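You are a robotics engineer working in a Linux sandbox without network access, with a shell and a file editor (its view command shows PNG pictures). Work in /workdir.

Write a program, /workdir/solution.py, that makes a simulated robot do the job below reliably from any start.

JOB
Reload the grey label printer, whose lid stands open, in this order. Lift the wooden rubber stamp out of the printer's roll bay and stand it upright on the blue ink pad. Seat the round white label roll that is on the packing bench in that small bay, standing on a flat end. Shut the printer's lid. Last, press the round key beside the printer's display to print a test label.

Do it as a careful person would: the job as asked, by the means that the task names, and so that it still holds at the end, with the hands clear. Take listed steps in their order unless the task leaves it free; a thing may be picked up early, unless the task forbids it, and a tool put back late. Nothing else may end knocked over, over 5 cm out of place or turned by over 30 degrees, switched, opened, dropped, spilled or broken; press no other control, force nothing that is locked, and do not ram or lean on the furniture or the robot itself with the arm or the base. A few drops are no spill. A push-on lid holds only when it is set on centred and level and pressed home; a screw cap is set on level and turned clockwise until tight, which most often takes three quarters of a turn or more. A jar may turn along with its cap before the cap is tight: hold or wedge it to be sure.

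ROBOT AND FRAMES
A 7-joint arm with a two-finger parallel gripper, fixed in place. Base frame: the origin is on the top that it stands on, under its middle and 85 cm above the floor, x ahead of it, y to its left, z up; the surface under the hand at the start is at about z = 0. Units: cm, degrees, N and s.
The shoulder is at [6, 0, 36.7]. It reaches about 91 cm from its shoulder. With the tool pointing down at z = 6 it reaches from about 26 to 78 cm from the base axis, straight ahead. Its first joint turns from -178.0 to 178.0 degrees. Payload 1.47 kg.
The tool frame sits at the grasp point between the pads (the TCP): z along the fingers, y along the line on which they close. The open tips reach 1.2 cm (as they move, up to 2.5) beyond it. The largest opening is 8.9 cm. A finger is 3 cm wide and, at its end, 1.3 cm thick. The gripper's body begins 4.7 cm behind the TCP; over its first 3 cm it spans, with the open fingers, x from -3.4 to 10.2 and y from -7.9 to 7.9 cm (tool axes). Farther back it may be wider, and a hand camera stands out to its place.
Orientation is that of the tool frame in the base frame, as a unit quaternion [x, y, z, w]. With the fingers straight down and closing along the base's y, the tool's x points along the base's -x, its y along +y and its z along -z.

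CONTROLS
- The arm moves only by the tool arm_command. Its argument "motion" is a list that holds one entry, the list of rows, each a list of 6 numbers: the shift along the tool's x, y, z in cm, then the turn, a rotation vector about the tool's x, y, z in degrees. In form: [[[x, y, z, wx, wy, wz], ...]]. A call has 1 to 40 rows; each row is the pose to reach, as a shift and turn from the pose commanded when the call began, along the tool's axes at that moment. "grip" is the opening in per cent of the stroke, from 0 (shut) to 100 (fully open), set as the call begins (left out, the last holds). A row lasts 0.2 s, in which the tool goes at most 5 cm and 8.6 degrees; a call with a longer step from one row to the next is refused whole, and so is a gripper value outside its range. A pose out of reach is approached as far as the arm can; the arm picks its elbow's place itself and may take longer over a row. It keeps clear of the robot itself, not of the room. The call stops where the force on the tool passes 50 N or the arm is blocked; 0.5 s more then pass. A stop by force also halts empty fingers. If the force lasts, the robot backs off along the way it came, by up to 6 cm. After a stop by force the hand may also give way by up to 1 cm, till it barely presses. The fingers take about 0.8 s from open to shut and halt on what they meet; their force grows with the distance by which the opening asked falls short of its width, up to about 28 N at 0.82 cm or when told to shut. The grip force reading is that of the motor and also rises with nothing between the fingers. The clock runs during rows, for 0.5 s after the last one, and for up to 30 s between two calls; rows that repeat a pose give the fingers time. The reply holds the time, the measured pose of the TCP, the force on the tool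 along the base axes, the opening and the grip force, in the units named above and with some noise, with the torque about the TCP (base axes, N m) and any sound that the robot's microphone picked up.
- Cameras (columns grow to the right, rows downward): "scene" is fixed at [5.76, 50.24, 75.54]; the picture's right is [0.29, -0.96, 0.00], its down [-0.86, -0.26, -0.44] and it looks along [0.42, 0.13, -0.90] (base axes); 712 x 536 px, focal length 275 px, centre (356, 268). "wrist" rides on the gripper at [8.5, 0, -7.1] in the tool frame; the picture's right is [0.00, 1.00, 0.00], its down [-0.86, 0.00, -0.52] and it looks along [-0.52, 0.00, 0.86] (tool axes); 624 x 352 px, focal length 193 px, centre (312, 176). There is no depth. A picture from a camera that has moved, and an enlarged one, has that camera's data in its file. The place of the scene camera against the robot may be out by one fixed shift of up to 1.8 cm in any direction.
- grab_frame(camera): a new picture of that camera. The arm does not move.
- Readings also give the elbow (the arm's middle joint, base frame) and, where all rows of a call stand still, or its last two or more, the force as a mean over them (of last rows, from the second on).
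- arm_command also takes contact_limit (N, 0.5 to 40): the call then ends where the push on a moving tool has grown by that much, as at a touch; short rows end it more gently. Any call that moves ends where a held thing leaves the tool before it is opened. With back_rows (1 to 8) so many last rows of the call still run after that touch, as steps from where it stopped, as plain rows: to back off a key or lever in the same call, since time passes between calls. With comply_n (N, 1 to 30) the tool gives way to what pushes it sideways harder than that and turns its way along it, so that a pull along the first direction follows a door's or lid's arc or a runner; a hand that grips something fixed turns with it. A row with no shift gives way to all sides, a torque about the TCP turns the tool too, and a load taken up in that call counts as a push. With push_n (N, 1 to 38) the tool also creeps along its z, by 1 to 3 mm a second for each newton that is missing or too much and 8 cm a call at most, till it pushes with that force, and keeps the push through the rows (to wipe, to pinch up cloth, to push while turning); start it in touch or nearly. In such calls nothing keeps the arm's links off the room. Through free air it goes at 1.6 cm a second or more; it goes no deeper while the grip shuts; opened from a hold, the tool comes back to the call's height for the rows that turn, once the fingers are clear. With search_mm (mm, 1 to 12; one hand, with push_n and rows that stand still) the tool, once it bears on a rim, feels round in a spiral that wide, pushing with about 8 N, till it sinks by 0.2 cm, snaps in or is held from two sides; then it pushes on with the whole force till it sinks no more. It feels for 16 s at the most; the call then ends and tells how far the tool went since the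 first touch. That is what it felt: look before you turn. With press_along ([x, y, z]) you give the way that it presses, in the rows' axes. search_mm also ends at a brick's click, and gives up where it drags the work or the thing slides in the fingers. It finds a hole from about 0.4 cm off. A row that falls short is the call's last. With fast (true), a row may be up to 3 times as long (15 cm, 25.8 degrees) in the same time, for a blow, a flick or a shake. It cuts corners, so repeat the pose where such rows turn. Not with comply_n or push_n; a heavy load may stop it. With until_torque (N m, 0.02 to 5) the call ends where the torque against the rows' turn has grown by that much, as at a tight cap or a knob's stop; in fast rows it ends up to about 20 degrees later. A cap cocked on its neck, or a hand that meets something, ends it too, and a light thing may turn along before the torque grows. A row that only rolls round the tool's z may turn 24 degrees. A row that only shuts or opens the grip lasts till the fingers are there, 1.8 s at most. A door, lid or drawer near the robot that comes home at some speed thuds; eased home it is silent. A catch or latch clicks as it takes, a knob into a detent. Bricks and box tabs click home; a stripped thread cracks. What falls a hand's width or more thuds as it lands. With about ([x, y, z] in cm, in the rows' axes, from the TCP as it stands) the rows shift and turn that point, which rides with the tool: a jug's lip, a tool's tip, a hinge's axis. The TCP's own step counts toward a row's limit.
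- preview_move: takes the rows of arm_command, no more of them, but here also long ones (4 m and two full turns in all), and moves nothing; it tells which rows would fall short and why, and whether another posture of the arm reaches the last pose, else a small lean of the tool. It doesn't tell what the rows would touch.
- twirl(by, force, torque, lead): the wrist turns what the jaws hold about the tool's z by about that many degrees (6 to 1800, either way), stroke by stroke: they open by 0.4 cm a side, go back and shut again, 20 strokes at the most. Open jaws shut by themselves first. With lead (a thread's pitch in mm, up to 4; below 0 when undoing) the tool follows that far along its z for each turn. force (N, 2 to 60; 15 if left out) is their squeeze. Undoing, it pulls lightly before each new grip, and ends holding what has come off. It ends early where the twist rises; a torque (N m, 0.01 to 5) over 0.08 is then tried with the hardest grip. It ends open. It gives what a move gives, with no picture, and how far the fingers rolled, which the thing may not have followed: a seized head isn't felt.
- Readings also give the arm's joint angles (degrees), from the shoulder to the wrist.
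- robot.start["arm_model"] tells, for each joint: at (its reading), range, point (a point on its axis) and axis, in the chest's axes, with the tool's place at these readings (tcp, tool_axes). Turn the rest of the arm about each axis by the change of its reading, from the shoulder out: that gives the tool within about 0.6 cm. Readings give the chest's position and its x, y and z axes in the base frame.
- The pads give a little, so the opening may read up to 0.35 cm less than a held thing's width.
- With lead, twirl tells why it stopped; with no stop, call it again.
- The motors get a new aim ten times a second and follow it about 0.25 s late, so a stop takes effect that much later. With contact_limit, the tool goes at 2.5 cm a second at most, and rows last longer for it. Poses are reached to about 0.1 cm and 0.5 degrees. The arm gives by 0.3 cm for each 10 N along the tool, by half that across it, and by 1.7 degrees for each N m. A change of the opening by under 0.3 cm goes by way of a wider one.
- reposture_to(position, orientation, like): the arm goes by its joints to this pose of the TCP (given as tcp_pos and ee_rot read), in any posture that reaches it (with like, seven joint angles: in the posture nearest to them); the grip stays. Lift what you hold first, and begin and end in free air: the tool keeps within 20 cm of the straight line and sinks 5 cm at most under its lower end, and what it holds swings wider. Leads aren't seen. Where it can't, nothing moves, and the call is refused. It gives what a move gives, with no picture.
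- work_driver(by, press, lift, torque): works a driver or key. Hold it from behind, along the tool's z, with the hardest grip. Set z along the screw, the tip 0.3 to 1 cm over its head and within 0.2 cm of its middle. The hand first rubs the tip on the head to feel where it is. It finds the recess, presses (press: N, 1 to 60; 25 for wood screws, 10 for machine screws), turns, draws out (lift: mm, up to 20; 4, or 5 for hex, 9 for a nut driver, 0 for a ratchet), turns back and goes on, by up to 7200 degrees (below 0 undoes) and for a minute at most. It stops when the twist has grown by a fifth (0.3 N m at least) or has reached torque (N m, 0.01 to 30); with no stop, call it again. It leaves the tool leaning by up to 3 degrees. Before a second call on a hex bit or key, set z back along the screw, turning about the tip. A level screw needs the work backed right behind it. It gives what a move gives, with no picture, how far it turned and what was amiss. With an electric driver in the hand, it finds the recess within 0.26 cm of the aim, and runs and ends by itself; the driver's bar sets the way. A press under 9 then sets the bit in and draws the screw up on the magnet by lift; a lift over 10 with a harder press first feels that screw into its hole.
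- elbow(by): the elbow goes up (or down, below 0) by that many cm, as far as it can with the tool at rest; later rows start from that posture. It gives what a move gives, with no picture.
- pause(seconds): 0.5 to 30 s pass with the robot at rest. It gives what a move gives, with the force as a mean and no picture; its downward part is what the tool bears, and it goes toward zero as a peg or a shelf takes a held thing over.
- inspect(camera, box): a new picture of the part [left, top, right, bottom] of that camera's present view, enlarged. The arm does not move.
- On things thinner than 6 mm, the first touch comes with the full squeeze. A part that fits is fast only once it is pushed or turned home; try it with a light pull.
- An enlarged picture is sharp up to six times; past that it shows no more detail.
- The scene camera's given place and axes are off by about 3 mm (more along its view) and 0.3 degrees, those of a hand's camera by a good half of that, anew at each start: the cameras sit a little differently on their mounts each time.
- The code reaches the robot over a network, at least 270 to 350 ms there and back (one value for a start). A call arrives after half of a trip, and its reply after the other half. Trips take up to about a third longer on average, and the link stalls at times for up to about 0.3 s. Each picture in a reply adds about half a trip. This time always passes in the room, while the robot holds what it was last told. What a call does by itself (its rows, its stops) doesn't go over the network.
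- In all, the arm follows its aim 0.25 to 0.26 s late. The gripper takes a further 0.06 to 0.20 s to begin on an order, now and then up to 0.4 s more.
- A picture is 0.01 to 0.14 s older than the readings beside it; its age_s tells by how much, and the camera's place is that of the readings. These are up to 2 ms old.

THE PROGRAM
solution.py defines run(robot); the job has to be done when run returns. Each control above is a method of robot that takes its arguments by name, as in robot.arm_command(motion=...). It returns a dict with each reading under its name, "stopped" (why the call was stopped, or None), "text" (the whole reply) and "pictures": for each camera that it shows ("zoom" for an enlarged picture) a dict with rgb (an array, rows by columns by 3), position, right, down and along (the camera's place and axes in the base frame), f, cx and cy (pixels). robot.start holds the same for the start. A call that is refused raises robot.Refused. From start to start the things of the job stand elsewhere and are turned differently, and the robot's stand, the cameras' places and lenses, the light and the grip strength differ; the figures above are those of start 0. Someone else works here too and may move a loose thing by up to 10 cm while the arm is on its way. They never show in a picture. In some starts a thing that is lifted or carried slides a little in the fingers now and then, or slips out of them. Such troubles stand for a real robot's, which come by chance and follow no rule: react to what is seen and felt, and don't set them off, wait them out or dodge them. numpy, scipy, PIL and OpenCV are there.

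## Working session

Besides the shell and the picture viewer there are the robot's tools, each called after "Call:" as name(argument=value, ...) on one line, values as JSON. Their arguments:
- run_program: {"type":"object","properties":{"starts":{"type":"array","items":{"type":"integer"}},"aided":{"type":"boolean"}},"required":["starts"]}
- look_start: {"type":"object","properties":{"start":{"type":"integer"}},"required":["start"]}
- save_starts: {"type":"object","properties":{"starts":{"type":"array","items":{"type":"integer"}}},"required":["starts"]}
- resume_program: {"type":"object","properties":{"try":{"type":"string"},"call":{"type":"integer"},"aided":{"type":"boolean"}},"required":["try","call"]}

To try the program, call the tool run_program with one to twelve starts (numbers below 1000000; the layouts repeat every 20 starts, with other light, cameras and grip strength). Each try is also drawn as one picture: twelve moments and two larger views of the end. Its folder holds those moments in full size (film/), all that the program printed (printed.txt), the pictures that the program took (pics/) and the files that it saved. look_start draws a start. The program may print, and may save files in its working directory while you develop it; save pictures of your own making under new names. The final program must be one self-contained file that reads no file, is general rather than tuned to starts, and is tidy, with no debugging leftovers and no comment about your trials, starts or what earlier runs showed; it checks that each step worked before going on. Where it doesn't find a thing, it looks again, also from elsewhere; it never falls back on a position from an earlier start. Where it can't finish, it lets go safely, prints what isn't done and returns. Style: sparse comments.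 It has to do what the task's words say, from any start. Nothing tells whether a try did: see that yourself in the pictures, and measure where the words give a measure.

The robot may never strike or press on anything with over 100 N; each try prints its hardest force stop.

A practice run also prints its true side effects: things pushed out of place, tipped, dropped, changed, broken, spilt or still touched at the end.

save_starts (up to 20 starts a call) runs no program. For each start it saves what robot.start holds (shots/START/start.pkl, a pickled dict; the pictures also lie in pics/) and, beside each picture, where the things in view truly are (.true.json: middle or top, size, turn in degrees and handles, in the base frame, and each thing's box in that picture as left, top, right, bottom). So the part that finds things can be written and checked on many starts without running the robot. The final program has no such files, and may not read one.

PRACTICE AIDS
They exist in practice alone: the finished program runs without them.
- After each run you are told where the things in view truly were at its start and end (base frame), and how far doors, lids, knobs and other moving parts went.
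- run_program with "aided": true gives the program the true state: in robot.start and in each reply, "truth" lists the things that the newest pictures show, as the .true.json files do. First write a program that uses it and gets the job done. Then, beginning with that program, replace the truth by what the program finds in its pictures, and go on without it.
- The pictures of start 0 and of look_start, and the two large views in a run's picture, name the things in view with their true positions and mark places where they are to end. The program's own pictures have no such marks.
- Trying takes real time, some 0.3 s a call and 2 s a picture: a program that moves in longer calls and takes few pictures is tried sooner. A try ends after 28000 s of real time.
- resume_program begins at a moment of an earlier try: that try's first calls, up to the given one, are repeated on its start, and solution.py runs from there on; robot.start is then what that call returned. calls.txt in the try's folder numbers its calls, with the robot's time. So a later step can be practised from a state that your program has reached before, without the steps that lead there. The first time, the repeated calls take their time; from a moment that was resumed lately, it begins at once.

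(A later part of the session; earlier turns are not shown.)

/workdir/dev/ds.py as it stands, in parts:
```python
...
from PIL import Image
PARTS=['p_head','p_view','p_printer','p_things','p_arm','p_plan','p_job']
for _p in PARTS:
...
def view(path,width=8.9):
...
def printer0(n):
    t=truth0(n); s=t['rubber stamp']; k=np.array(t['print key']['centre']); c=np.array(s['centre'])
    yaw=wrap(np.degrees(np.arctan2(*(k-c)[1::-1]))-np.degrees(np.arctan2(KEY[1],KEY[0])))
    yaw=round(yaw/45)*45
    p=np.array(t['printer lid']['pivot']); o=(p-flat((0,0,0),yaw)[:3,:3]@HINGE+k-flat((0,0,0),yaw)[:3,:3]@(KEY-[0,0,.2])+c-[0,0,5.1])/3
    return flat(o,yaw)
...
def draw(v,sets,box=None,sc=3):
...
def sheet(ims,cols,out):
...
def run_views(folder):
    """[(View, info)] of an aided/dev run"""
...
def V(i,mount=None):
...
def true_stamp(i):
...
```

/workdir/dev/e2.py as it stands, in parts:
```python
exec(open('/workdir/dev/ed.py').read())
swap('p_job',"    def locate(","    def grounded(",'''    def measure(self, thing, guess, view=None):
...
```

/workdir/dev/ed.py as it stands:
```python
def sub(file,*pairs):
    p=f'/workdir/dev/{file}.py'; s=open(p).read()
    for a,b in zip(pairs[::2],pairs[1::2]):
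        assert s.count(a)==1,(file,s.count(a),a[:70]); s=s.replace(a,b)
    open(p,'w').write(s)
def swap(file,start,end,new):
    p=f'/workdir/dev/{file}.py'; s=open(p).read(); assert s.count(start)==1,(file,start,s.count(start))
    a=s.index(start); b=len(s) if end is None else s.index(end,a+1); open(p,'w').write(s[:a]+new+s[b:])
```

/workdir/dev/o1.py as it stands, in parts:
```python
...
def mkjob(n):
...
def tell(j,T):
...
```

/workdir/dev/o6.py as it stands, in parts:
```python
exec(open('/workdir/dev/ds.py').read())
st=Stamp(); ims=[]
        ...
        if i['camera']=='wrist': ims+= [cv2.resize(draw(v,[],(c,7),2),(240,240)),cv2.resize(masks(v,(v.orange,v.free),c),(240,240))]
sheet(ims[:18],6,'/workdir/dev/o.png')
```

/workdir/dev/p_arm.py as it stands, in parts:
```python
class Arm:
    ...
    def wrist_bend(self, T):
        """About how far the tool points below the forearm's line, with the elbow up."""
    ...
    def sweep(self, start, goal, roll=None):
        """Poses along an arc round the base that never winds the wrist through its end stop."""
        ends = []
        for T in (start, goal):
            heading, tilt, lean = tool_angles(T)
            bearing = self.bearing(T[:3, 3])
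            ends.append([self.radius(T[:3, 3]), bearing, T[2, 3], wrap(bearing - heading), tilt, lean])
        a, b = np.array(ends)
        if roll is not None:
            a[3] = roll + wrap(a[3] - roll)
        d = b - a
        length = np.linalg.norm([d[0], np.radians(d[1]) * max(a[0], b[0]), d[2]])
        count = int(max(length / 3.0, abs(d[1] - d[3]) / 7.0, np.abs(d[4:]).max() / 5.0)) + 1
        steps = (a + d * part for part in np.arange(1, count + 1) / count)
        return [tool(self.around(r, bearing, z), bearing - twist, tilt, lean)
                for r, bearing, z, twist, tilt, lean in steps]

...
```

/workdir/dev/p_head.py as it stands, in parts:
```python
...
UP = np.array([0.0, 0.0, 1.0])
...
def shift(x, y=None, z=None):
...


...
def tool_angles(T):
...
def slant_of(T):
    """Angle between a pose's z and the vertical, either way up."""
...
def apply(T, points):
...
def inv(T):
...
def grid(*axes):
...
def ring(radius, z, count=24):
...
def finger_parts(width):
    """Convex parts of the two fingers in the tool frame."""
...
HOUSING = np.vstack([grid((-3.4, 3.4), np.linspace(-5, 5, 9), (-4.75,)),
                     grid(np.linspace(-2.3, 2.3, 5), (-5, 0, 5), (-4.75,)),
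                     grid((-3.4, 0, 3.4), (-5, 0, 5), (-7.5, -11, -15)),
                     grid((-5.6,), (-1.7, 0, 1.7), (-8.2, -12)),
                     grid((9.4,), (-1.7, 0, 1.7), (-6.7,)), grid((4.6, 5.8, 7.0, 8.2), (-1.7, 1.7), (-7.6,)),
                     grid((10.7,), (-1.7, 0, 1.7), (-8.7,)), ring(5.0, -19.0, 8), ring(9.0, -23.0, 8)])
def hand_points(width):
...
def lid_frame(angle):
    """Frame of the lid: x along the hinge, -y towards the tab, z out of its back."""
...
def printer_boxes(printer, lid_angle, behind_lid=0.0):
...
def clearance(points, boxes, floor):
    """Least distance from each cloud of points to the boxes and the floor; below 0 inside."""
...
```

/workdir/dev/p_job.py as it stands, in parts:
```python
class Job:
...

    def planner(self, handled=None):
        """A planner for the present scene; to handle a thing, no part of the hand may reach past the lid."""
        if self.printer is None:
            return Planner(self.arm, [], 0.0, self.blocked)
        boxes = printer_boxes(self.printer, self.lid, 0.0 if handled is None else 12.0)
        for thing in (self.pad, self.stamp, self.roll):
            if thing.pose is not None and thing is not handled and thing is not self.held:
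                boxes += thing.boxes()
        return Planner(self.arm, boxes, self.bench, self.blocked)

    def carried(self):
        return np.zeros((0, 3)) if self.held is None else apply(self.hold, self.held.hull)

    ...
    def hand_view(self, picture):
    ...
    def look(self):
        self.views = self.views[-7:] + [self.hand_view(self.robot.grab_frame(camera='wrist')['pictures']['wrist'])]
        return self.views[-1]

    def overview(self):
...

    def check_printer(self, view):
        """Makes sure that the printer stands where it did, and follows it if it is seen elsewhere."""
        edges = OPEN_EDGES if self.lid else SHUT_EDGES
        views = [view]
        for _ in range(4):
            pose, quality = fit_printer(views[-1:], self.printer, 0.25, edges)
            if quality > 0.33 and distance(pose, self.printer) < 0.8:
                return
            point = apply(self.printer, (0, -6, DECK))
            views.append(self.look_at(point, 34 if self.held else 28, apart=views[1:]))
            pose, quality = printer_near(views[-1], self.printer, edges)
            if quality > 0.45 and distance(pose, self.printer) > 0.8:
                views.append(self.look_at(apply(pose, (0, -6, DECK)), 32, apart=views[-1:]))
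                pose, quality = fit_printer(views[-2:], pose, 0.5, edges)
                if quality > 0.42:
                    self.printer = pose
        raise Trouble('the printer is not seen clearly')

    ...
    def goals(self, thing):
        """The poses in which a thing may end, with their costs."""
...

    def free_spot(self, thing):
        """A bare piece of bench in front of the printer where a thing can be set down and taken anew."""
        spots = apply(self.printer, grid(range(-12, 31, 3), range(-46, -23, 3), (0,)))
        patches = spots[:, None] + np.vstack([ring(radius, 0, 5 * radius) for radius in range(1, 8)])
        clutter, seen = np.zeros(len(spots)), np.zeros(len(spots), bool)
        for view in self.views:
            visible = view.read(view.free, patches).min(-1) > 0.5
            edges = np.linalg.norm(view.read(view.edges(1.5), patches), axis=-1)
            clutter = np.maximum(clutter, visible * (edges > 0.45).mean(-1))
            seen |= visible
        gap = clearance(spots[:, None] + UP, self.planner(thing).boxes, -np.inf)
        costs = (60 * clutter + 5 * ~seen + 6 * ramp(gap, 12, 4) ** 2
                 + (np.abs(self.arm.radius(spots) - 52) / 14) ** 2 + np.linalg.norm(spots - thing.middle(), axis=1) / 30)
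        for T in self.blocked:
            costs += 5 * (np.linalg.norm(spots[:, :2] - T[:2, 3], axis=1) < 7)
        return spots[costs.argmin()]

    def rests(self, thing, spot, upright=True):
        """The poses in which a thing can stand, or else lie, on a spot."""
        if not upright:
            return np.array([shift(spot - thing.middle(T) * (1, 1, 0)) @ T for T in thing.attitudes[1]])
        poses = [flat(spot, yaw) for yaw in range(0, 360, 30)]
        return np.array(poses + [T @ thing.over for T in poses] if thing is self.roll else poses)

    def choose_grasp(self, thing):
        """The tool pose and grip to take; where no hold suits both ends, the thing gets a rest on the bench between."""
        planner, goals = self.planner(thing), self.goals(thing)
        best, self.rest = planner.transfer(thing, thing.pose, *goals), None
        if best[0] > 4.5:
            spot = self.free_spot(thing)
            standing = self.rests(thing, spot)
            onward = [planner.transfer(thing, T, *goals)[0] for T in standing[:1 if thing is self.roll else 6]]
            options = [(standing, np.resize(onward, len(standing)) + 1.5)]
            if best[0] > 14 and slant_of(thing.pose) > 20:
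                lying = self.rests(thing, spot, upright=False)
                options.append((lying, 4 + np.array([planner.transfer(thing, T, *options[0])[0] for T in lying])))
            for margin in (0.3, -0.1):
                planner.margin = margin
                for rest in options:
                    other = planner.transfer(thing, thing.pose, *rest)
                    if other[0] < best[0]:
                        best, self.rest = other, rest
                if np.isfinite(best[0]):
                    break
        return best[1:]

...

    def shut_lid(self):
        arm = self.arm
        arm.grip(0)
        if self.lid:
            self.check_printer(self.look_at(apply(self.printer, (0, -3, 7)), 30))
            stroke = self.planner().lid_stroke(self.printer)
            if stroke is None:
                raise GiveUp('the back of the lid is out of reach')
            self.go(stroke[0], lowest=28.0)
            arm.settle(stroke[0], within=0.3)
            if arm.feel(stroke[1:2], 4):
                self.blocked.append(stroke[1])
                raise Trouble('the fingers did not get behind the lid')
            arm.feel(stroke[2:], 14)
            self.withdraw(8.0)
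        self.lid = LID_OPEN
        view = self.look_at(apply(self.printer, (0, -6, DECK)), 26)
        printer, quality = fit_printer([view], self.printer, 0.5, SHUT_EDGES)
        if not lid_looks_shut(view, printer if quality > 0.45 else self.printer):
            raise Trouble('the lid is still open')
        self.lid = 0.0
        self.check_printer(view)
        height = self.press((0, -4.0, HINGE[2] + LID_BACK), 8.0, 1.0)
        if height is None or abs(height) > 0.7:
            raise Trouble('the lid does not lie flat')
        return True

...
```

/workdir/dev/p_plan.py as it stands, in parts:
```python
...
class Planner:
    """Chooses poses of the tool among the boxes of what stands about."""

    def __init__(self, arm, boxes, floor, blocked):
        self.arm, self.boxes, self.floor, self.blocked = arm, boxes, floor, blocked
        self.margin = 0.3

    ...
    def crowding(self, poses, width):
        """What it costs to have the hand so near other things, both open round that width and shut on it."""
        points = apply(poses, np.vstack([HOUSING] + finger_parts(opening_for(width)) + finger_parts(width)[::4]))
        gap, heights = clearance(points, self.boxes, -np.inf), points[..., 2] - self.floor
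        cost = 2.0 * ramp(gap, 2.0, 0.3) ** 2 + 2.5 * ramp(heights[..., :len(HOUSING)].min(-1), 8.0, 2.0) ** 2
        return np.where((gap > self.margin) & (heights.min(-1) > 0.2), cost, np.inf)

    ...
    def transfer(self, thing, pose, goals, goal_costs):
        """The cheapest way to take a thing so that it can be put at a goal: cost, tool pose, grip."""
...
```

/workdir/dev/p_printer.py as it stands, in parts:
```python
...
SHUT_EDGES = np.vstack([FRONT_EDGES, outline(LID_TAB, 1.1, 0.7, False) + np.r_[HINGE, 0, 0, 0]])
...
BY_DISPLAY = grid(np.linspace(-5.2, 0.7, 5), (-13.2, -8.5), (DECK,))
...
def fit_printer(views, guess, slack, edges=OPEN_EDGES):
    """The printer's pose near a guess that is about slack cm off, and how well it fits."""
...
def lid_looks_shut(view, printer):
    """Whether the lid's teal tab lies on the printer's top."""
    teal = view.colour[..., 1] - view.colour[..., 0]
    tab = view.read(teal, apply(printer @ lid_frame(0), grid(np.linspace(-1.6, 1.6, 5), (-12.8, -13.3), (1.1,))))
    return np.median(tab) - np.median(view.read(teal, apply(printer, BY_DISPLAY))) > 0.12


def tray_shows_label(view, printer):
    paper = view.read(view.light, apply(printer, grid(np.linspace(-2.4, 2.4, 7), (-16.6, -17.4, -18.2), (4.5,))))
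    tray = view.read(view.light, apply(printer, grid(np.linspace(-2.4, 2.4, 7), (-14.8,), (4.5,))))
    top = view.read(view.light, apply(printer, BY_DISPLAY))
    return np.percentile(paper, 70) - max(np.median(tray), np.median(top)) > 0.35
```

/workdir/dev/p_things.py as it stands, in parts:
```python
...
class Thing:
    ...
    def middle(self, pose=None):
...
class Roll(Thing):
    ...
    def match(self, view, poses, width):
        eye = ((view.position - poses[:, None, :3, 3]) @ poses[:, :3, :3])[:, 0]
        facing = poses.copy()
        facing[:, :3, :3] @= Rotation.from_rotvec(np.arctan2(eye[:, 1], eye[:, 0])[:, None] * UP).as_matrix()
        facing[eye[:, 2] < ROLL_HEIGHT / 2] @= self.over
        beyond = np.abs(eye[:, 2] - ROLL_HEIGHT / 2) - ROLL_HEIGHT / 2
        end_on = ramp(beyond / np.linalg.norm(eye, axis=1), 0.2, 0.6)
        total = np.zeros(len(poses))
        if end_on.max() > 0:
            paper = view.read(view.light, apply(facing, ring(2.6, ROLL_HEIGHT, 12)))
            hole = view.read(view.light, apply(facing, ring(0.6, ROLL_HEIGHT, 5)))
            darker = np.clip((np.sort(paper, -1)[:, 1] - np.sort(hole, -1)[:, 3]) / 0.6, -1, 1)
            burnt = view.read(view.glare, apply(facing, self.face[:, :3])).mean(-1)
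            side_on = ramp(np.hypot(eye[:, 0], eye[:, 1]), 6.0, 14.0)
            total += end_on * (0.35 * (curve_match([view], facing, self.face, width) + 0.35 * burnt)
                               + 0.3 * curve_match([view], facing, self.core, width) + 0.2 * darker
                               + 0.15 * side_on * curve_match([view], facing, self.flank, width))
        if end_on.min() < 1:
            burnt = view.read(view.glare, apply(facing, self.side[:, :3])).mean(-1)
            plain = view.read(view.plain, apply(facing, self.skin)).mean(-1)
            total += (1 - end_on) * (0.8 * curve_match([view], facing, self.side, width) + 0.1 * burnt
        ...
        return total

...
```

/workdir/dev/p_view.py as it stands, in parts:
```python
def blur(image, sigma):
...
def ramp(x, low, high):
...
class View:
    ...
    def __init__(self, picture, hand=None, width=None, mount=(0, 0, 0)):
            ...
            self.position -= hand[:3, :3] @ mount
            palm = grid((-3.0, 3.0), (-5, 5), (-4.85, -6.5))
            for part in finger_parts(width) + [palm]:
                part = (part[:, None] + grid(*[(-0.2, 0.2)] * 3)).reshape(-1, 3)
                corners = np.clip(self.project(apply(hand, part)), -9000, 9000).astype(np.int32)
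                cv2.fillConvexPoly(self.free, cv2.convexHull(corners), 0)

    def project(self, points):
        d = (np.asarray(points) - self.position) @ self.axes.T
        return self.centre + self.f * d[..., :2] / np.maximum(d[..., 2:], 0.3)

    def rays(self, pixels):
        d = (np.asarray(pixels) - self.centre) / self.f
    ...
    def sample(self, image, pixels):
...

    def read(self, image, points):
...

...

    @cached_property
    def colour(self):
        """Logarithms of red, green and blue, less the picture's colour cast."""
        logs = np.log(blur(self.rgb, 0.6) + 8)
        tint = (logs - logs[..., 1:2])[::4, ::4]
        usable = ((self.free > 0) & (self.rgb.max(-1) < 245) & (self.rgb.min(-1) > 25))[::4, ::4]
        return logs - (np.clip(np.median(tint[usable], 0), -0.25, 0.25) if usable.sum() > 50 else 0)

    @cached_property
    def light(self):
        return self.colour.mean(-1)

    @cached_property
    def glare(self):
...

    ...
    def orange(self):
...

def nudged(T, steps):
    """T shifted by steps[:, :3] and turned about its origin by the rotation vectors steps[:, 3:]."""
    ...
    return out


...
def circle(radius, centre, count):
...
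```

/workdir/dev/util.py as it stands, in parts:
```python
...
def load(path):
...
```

```bash
cd /workdir/dev && python - <<'EOF'
exec(open('/workdir/dev/ed.py').read())
sub('p_things',"end_on = ramp(beyond / np.linalg.norm(eye, axis=1), 0.2, 0.6)","end_on = ramp(beyond / np.hypot(beyond, np.hypot(eye[:, 0], eye[:, 1])), 0.2, 0.5)")
exec(open('/workdir/dev/ds.py').read())
for r in pickle.load(open('/workdir/runs/014_start107/joints.pkl','rb')):
    if 40<r[0]<64: print(r[0],r[1],r[3])
ims=[]; out=[]
for d in sorted(glob.glob('/workdir/runs/01[134]_start*')):
    I=[i for i in run_views(d) if 'shut_lid' in i['stack'] and 'check_printer' not in i['stack'] and i['camera']=='wrist']
    for i in I:
        if abs(i['truth']['printer lid']['centre'][2]-i['printer'][2,3]-10.8)>1: continue
        v=V(i); P,q=fit_printer([v],i['printer'],0.5,SHUT_EDGES); P=P if q>.45 else i['printer']
        teal=v.colour[...,1]-v.colour[...,0]; pts=apply(P@lid_frame(0),grid(np.linspace(-1.6,1.6,5),(-12.8,-13.3),(1.1,)))
        m=np.median(v.read(teal,pts))-np.median(v.read(teal,apply(P,BY_DISPLAY))); out.append(f'{d[-3:]}:{m:.2f}')
        if m<.2: ims.append(draw(v,[(pts,(255,0,0))],(pts.mean(0),10),3))
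print(' '.join(out)); sheet(ims[:4],4,'/workdir/dev/o.png')
EOF
```

```text
44.3 [41.29, 27.56, 15.01] [92.1, 42.1, -43.8, 109.2, 172.2, -32.2, -92.4]
48.4 [39.35, 30.54, 11.38] [42.4, 77.3, 14.0, 41.5, 160.0, -92.1, -8.2]
53.0 [39.35, 30.5, 11.35] [42.4, 77.2, 13.9, 41.7, 160.1, -92.0, -8.2]
54.4 [39.48, 30.44, 14.3] [41.7, 73.2, 14.6, 44.3, 160.0, -93.5, -8.1]
55.8 [39.45, 30.33, 18.26] [46.3, 68.3, 0.0, 45.6, 172.2, -95.3, -14.4]
61.6 [38.59, 28.86, 18.46] [11.5, 32.6, 43.9, 107.1, 145.8, -47.7, -132.8]
63.7 [38.31, 28.44, 18.66] [2.9, 43.1, 57.6, 102.6, 137.9, -58.8, -163.0]
t22:0.20 t24:0.14 t25:0.18 t26:0.17 t28:0.14 t29:0.16 t30:0.15 t31:0.18 t32:0.20 t34:0.19 t35:0.20 t39:0.19 t60:0.19 t63:0.17 t64:0.18 t66:0.16 t69:0.16 t71:0.16 100:0.15 101:0.19 102:0.18 103:0.18 104:0.16 105:0.16 106:0.12 106:0.13 106:0.12 107:0.19 108:0.18 109:0.13 110:0.18 111:0.17
```

View /workdir/dev/o.png

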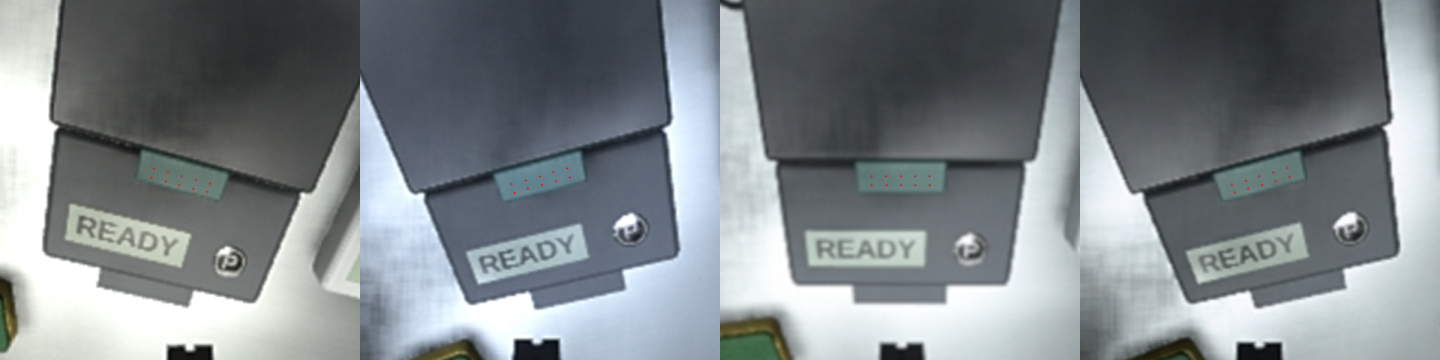

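```bash
cd /workdir/dev && python - <<'EOF'
__name__='x'; exec(open('/workdir/dev/o1.py').read())
j=mkjob(7)
for r in pickle.load(open('/workdir/runs/014_start107/joints.pkl','rb')):
    if 25<r[0]<50 :
        T=shift(r[1]); T[:3,:3]=Rotation.from_quat(r[2]).as_matrix(); print(r[0],r[1],np.round(tool_angles(T)),r[3],round(j.arm.wrist_bend(T)))
op=[];tr0=[];tr1=[]
def tray(view,printer):
    paper = view.read(view.light, apply(printer, grid(np.linspace(-2.4, 2.4, 7), (-16.6, -17.4, -18.2), (4.5,))))
    tray = view.read(view.light, apply(printer, grid(np.linspace(-2.4, 2.4, 7), (-14.8,), (4.5,))))
    top = view.read(view.light, apply(printer, BY_DISPLAY))
    return np.percentile(paper, 70) - max(np.median(tray), np.median(top))
for d in sorted(glob.glob('/workdir/runs/01[134]_start*')):
    I=[i for i in run_views(d) if i['camera']=='wrist' and i['printer'] is not None]
    i=[i for i in I if 'locate' in i['stack'] and np.linalg.norm(i['position'][:2]-i['printer'][:2,3])<15][-1]; v=V(i); P=i['printer']
    teal=v.colour[...,1]-v.colour[...,0]; pts=apply(P@lid_frame(0),grid(np.linspace(-1.6,1.6,5),(-12.8,-13.3),(1.1,)))
    op.append(np.median(v.read(teal,pts))-np.median(v.read(teal,apply(P,BY_DISPLAY))))
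    i=[i for i in I if 'shut_lid' in i['stack']][-1]; tr0.append(tray(V(i),i['printer'])); i=I[-1]; tr1.append(tray(V(i),i['printer']))
print('open',np.sort(op)); print('no label',np.sort(tr0)); print('label',np.sort(tr1))
EOF
```

```text
30.0 [43.6, 22.72, 14.78] [120.  36.  -0.] [35.3, 20.7, -19.3, 126.8, 52.0, 57.1, -141.9] 42
38.6 [43.58, 22.74, 14.78] [120.  36.   0.] [35.4, 20.7, -19.3, 126.8, 52.0, 57.1, -141.9] 41
44.3 [41.29, 27.56, 15.01] [-23.  32.   0.] [92.1, 42.1, -43.8, 109.2, 172.2, -32.2, -92.4] 14
48.4 [39.35, 30.54, 11.38] [-118.   30.   -0.] [42.4, 77.3, 14.0, 41.5, 160.0, -92.1, -8.2] 70
open [-0.01 -0.01 -0.   -0.   -0.   -0.   -0.   -0.   -0.   -0.   -0.   -0.   -0.   -0.   -0.   -0.   -0.   -0.   -0.   -0.   -0.   -0.   -0.   -0.   -0.   -0.    0.    0.    0.    0.  ]
no label [-0.51 -0.5  -0.47 -0.46 -0.46 -0.46 -0.46 -0.45 -0.45 -0.45 -0.45 -0.44 -0.43 -0.43 -0.43 -0.43 -0.43 -0.43 -0.42 -0.42 -0.42 -0.41 -0.4  -0.39 -0.39 -0.38 -0.32  0.    0.    0.01]
label [0.57 0.69 0.72 0.75 0.76 0.83 0.84 0.87 0.88 0.92 0.94 0.94 0.94 0.96 0.98 0.98 1.02 1.02 1.04 1.06 1.07 1.09 1.11 1.12 1.14 1.19 1.21 1.22 1.23 1.36]
```

```bash
cd /workdir/dev && python - <<'EOF'
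exec(open('/workdir/dev/ed.py').read())
sub('p_printer',"BY_DISPLAY))) > 0.12","BY_DISPLAY))) > 0.055","np.median(top)) > 0.35","np.median(top)) > 0.3")
sub('p_arm',"""        steps = (a + d * part for part in np.arange(1, count + 1) / count)
""","""        parts = np.arange(1, count + 1) / count
        steps = a + d * parts[:, None]
        # A tilted tool that rolls far would flip the wrist over, so it straightens on the way.
        steps[:, 4] *= 1 - ramp(abs(d[3]), 50, 110) * ramp(np.sin(np.pi * parts), 0, 0.8)
""")
EOF
cat > o7.py <<'EOF'
exec(open('/workdir/dev/ds.py').read())
ims=[]
xs,ys=np.arange(-45,60,.5),np.arange(20,-65,-.5)
for run,t1 in (('014_start109',87),('014_start107',82),('014_start100',40),('013_start66',71)):
    I=[i for i in run_views(f'/workdir/runs/{run}') if i['camera']=='wrist']; P=I[-1]['printer']
    cells=apply(P,np.dstack([*np.meshgrid(xs,ys),np.zeros((len(ys),len(xs)))]))
    maps=[]
    for i in I:
        if i['clock']>t1: break
        v=V(i); px=v.project(cells); ok=(v.sample(cv2.erode(v.free,np.ones((9,9)),borderValue=0),px)>.9)&(np.linalg.norm(cells-v.position,axis=-1)<65)
        slope=np.hypot(*np.gradient(blur(v.light,1.0))); col=np.ptp(cv2.blur(v.colour,(3,3)),axis=-1)
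        m=np.maximum(ramp(slope,.06,.12),ramp(col,.25,.4)).astype(np.float32); m=cv2.dilate(m,np.ones((3,3)))
        maps.append(np.where(ok,v.sample(m,px),np.nan))
    import warnings; warnings.simplefilter('ignore')
    M=np.nanmean(maps,0); im=np.dstack([np.nan_to_num(M)*255,np.nan_to_num(M)*255,np.where(np.isnan(M),128,np.nan_to_num(M)*255)]).astype(np.uint8)
    ims.append(cv2.resize(im,None,fx=3,fy=3,interpolation=cv2.INTER_NEAREST)); print(len(maps))
sheet(ims,2,'/workdir/dev/o.png')
EOF
python o7.py
```

```text
11
9
7
10
```

View /workdir/dev/o.png

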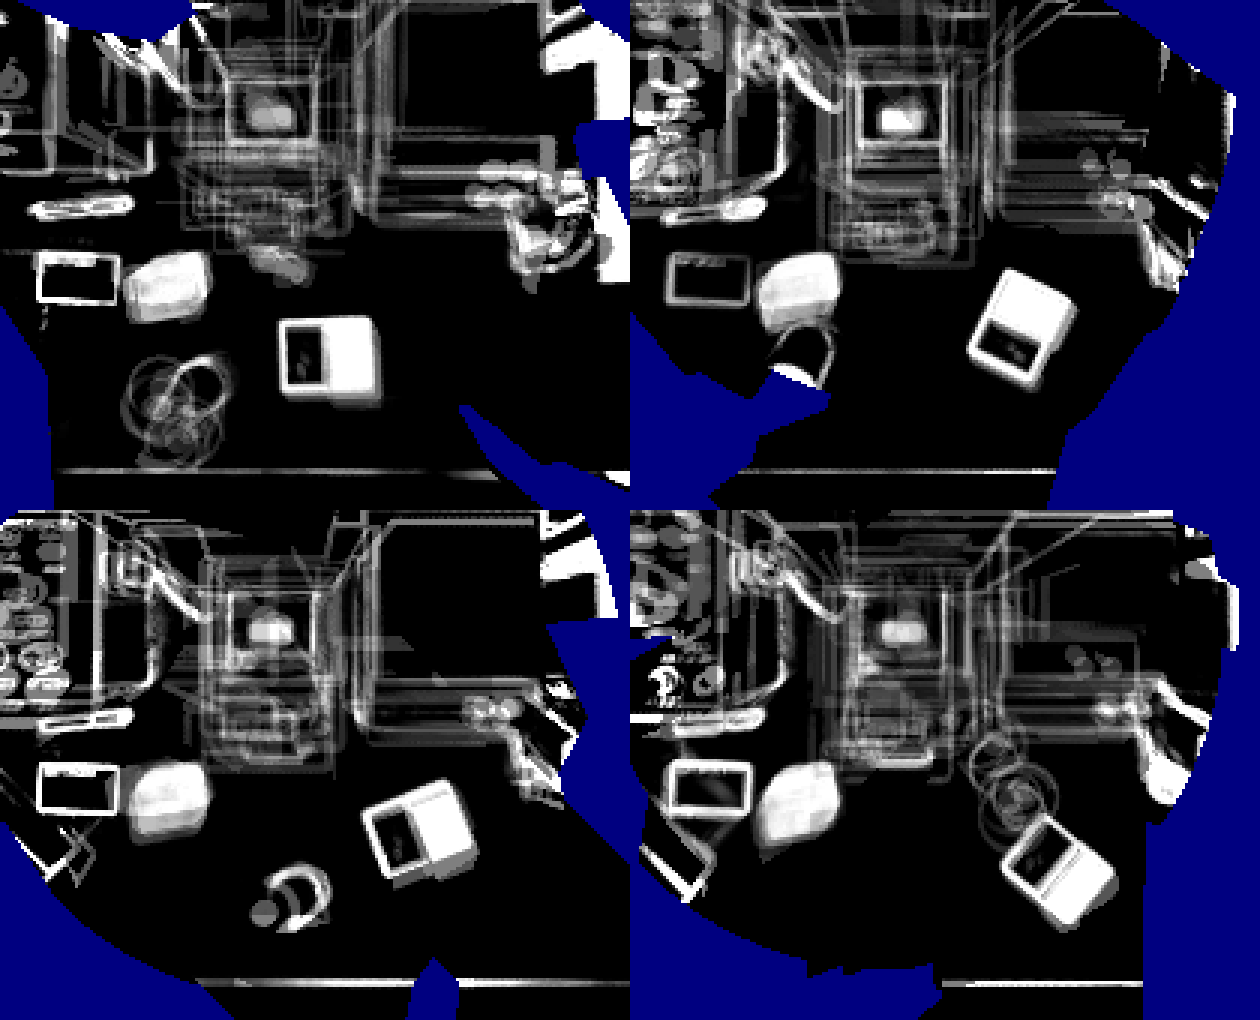

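```bash
cd /workdir/dev && python - <<'EOF'
exec(open('/workdir/dev/ed.py').read())
swap('p_view',"    @cached_property\n    def plain(","    @cached_property\n    def orange(",'''    @cached_property
    def busy(self):
        """1 where the picture shows an edge or a colour."""
        slope = np.hypot(*np.gradient(blur(self.light, 1.0)))
        tint = np.ptp(cv2.blur(self.colour, (3, 3)), axis=-1)
        return np.maximum(ramp(slope, 0.05, 0.09), ramp(tint, 0.22, 0.37)).astype(np.float32)

    @cached_property
    def plain(self):
        """1 where the picture is light, colourless and smooth."""
        return (1 - self.busy) * ramp(self.light - np.median(self.light[self.free > 0]), -0.9, -0.4) * self.free

''')
sub('p_view',"""            palm = grid((-3.0, 3.0), (-5, 5), (-4.85, -6.5))
            for part in finger_parts(width) + [palm]:
                part = (part[:, None] + grid(*[(-0.2, 0.2)] * 3)).reshape(-1, 3)
                corners = np.clip(self.project(apply(hand, part)), -9000, 9000).astype(np.int32)
                cv2.fillConvexPoly(self.free, cv2.convexHull(corners), 0)
""","""            palm = grid((-3.0, 3.0), (-5, 5), (-4.85, -6.5))
            self.free -= self.cover(apply(hand, (part[:, None] + grid(*[(-0.2, 0.2)] * 3)).reshape(-1, 3))
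                                    for part in finger_parts(width) + [palm])

    def cover(self, solids):
        \"\"\"1 where the picture shows one of the convex solids, each given by its corners.\"\"\"
        mask = np.zeros_like(self.free)
        for corners in solids:
            cv2.fillConvexPoly(mask, cv2.convexHull(np.clip(self.project(corners), -9000, 9000).astype(np.int32)), 1)
        return mask
""",
"def nudged(T, steps):",'''class Clutter:
    """A map of the bench: 1 where the views show something that none of the known boxes explains."""
    reach = 110

    def __init__(self, views, boxes, floor):
        steps = np.arange(-self.reach, self.reach + 1)
        cells = np.dstack(np.meshgrid(steps, steps, floor, indexing='ij'))
        solids = [apply(inv(to_box), grid(*zip(-half - 0.6, half + 0.6))) for to_box, half in boxes]
        total, weight = np.full(cells.shape[:2], 0.015), 0.1
        for view in views:
            unknown = 1 - view.cover(solids)
            free = cv2.erode(view.free, np.ones((9, 9)))
            trust = view.read(free * (0.1 + unknown), cells) * (np.linalg.norm(cells - view.position, axis=-1) < 65)
            total += trust * view.read(cv2.dilate(view.busy, np.ones((5, 5))) * unknown, cells)
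            weight += trust
        self.map = cv2.dilate(ramp(blur(total / weight, 0.7), 0.1, 0.3), np.ones((3, 3)))

    def at(self, points):
        cells = np.clip(points[..., :2].round().astype(int) + self.reach, 0, 2 * self.reach)
        return self.map[cells[..., 0], cells[..., 1]]


def nudged(T, steps):''')
sub('p_plan',"""    def __init__(self, arm, boxes, floor, blocked):
        self.arm, self.boxes, self.floor, self.blocked = arm, boxes, floor, blocked
""","""    def __init__(self, arm, boxes, floor, blocked, clutter=None):
        self.arm, self.boxes, self.floor, self.blocked, self.clutter = arm, boxes, floor, blocked, clutter
""",
"""        cost = 2.0 * ramp(gap, 2.0, 0.3) ** 2 + 2.5 * ramp(heights[..., :len(HOUSING)].min(-1), 8.0, 2.0) ** 2
""","""        cost = 2.0 * ramp(gap, 2.0, 0.3) ** 2 + 1.5 * ramp(heights[..., :len(HOUSING)].min(-1), 8.0, 2.0) ** 2
        if self.clutter is not None:
            cost += 6.0 * (self.clutter.at(points) * ramp(heights, 8.5, 2.5)).max(-1)
""")
swap('p_job',"    def planner(","    def carried(",'''    def boxes(self, without=None, behind_lid=0.0):
        boxes = printer_boxes(self.printer, self.lid, behind_lid)
        for thing in (self.pad, self.stamp, self.roll):
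            if thing.pose is not None and thing is not without and thing is not self.held:
                boxes += thing.boxes()
        return boxes

    def planner(self, handled=None):
        """A planner for moves through the air, or else for taking a thing and putting it down."""
        if self.printer is None:
            return Planner(self.arm, [], 0.0, self.blocked)
        if handled is None:
            return Planner(self.arm, self.boxes(), self.bench, self.blocked)
        clutter = Clutter(self.views, self.boxes() + handled.boxes(), self.bench)
        return Planner(self.arm, self.boxes(handled, 12.0), self.bench, self.blocked, clutter)

''')
sub('p_job',"""        self.views = self.views[-7:] + [self.hand_view(self.robot.grab_frame(camera='wrist')['pictures']['wrist'])]
        return self.views[-1]
""","""        view = self.hand_view(self.robot.grab_frame(camera='wrist')['pictures']['wrist'])
        if self.held is None:
            self.views = self.views[-11:] + [view]
        return view
""",
"""                lying = self.rests(thing, spot, upright=False)
""","""                lying = self.rests(thing, spot, upright=False)
""",
"@ T for T in thing.attitudes[1]])","@ T for T in sum(thing.attitudes[1:], [])])")
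swap('p_job',"    def free_spot(","    def rests(",'''    def free_spot(self, thing):
        """A bare piece of bench in front of the printer where a thing can be set down and taken anew."""
        planner = self.planner(thing)
        spots = apply(self.printer, grid(range(-12, 35, 2), range(-50, -23, 2), (0,)))
        costs = np.max([planner.clutter.at(spots[:, None] + ring(radius, 0, 5 * radius)).max(-1) * (16 - radius)
                        for radius in range(1, 16)], 0) ** 2 / 12
        costs += 8 * ramp(clearance(spots[:, None] + UP, planner.boxes, -np.inf), 13, 3) ** 2
        costs += (np.abs(self.arm.radius(spots) - 52) / 12) ** 2 + np.linalg.norm(spots - thing.middle(), axis=1) / 40
        for T in self.blocked:
            costs += 2 * (np.linalg.norm(spots[:, :2] - T[:2, 3], axis=1) < 7)
        return spots[costs.argmin()]

''')
EOF
cat > o8.py <<'EOF'
__name__='x'; exec(open('/workdir/dev/o1.py').read())
ims=[]
for run,t1 in (('014_start109',87),('014_start107',82),('014_start106',120),('014_start110',40),('014_start101',120),('014_start103',120)):
    n=int(run.split('start')[1])%20; j=mkjob(n)
    I=[i for i in run_views(f'/workdir/runs/{run}') if i['camera']=='wrist' and i['clock']<t1 and not i['held']]; j.views=[V(i) for i in I[-12:]]
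    j.stamp.pose=true_stamp(I[-1]); th=j.roll if t1==120 else j.stamp
    t=time.time(); pl=j.planner(th); t=time.time()-t; spot=j.free_spot(th); g,gr=j.choose_grasp(th)
    print(run,f'{t:.1f}s spot',apply(inv(j.printer),spot),tell(j,g),gr.width,j.rest and round(float(slant_of(j.rest[0][0]))),round(pl.transfer(th,th.pose,*j.goals(th))[0],1))
    xs,ys=np.arange(-45,60,.25),np.arange(20,-65,-.25); cells=apply(j.printer,np.dstack([*np.meshgrid(xs,ys),np.zeros((len(ys),len(xs)))]))
    im=np.dstack([pl.clutter.at(cells)*255]*3).astype(np.uint8); im[clearance(cells[...,None,:]+UP*.7,j.boxes(),-9)<0]=(0,90,200)
    px=lambda p:tuple(((apply(inv(j.printer),p)[:2]-(-45,20))*(4,-4)).astype(int).tolist())
    cv2.circle(im,px(spot),16,(0,255,0),2)
    for p in apply(g,hand_points(gr.width+2)):
        if p[2]-j.bench<8.5: cv2.circle(im,px(p),1,(255,0,0),-1)
    ims.append(im)
sheet(ims,3,'/workdir/dev/o.png')
EOF
python o8.py
```

```text
Traceback (most recent call last):
  File "/workdir/dev/o8.py", line 8, in <module>
    print(run,f'{t:.1f}s spot',apply(inv(j.printer),spot),tell(j,g),gr.width,j.rest and round(float(slant_of(j.rest[0][0]))),round(pl.transfer(th,th.pose,*j.goals(th))[0],1))
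                                                                    ^^^^^^^^
AttributeError: 'NoneType' object has no attribute 'width'
```

View /workdir/dev/o.png

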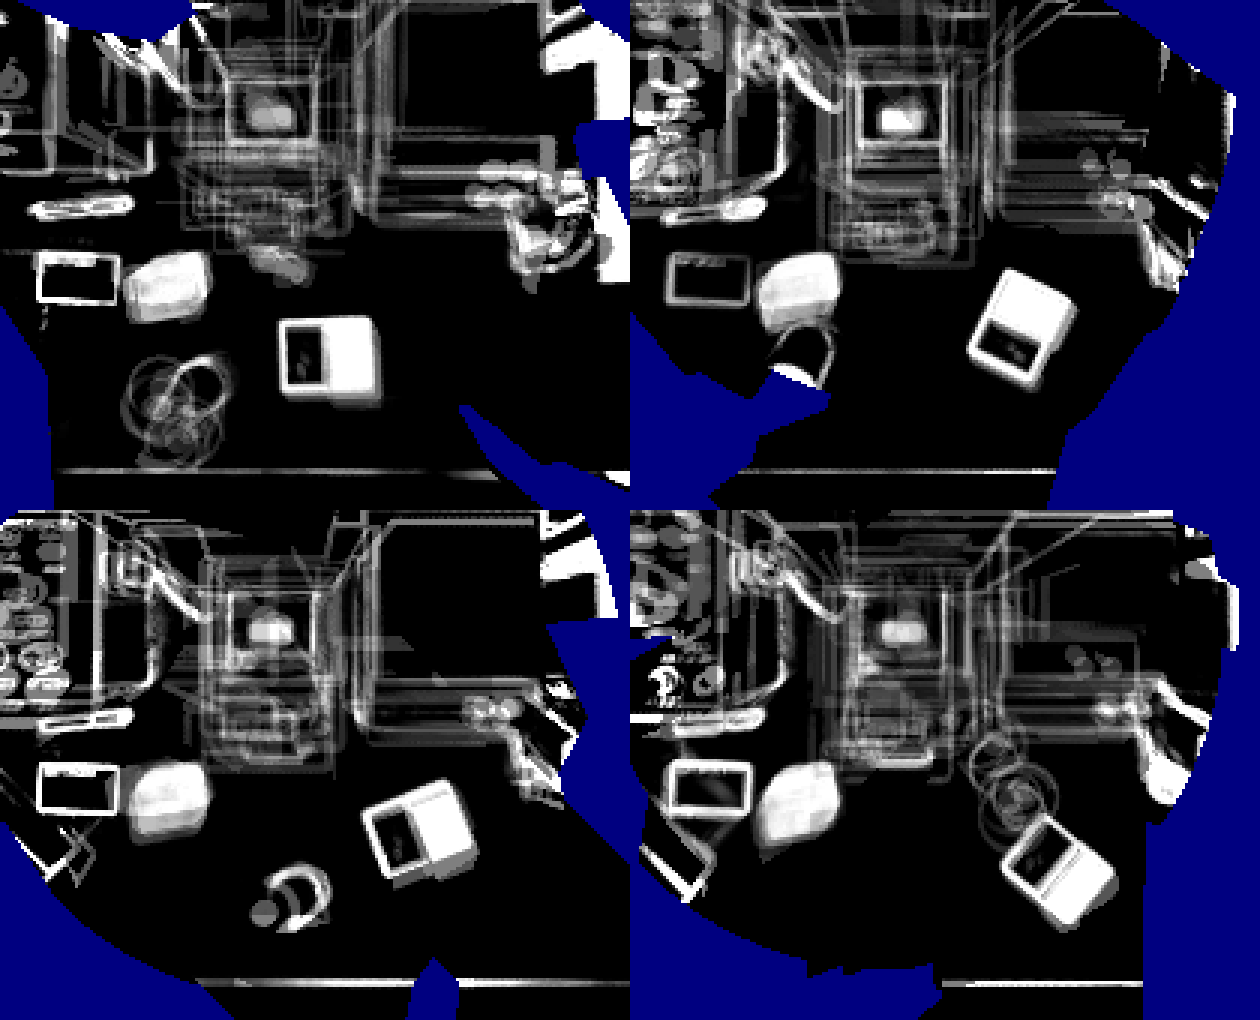

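```bash
cd /workdir/dev; wc -l p_*.py; cat mk.sh; cat o8.py; cat o1.py
```

```text
  164 p_arm.py
  224 p_head.py
  570 p_job.py
  161 p_plan.py
   63 p_printer.py
  274 p_things.py
  233 p_view.py
 1689 total
#!/bin/bash
cd /workdir/dev; cat p_head.py p_view.py p_printer.py p_things.py p_arm.py p_plan.py p_job.py "$@" > ../solution.py; python -m pyflakes ../solution.py 2>/dev/null | head; python -c "compile(open('../solution.py').read(),'s','exec')"; wc -l ../solution.py
__name__='x'; exec(open('/workdir/dev/o1.py').read())
ims=[]
for run,t1 in (('014_start109',87),('014_start107',82),('014_start106',120),('014_start110',40),('014_start101',120),('014_start103',120)):
    n=int(run.split('start')[1])%20; j=mkjob(n)
    I=[i for i in run_views(f'/workdir/runs/{run}') if i['camera']=='wrist' and i['clock']<t1 and not i['held']]; j.views=[V(i) for i in I[-12:]]
    j.stamp.pose=true_stamp(I[-1]); th=j.roll if t1==120 else j.stamp
    t=time.time(); pl=j.planner(th); t=time.time()-t; spot=j.free_spot(th); g,gr=j.choose_grasp(th)
    print(run,f'{t:.1f}s spot',apply(inv(j.printer),spot),tell(j,g),gr.width,j.rest and round(float(slant_of(j.rest[0][0]))),round(pl.transfer(th,th.pose,*j.goals(th))[0],1))
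    xs,ys=np.arange(-45,60,.25),np.arange(20,-65,-.25); cells=apply(j.printer,np.dstack([*np.meshgrid(xs,ys),np.zeros((len(ys),len(xs)))]))
    im=np.dstack([pl.clutter.at(cells)*255]*3).astype(np.uint8); im[clearance(cells[...,None,:]+UP*.7,j.boxes(),-9)<0]=(0,90,200)
    px=lambda p:tuple(((apply(inv(j.printer),p)[:2]-(-45,20))*(4,-4)).astype(int).tolist())
    cv2.circle(im,px(spot),16,(0,255,0),2)
    for p in apply(g,hand_points(gr.width+2)):
        if p[2]-j.bench<8.5: cv2.circle(im,px(p),1,(255,0,0),-1)
    ims.append(im)
sheet(ims,3,'/workdir/dev/o.png')
exec(open('/workdir/dev/ds.py').read())
class R:
    def __init__(s,n): s.start=pickle.load(open(f'/workdir/shots/{n}/start.pkl','rb'))
def mkjob(n):
    j=Job(R(n)); j.printer=printer0(n); t=truth0(n)
    j.pad.pose=flat(t['ink pad']['top'],t['ink pad']['yaw']); s=t['rubber stamp']; j.stamp.pose=flat(np.array(s['centre'])-[0,0,3.9],s['yaw']); j.roll.pose=shift(np.array(t['label roll']['centre'])-[0,0,3.2]); return j
def tell(j,T):
    if T is None: return '-'
    h,t,l=tool_angles(T); return f'{np.round(apply(inv(j.printer),T[:3,3]),1)} h{wrap(h-yaw_of(j.printer)):.0f} t{t:.0f} l{l:.0f} s{j.arm.spare_reach(T):.1f}'
if __name__=='__main__':
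  for n in range(20):
    j=mkjob(n); o=f'{n}'
    for th in (j.stamp,j.roll):
        t=time.time(); c=j.planner(th).transfer(th,th.pose,*j.goals(th))[0]; g,gr=j.choose_grasp(th); o+=f' | {c:.1f} {tell(j,g)} rest {j.rest is not None} {time.time()-t:.1f}s'
        j.stamp.pose=j.pad.pose.copy()
    print(o)
```

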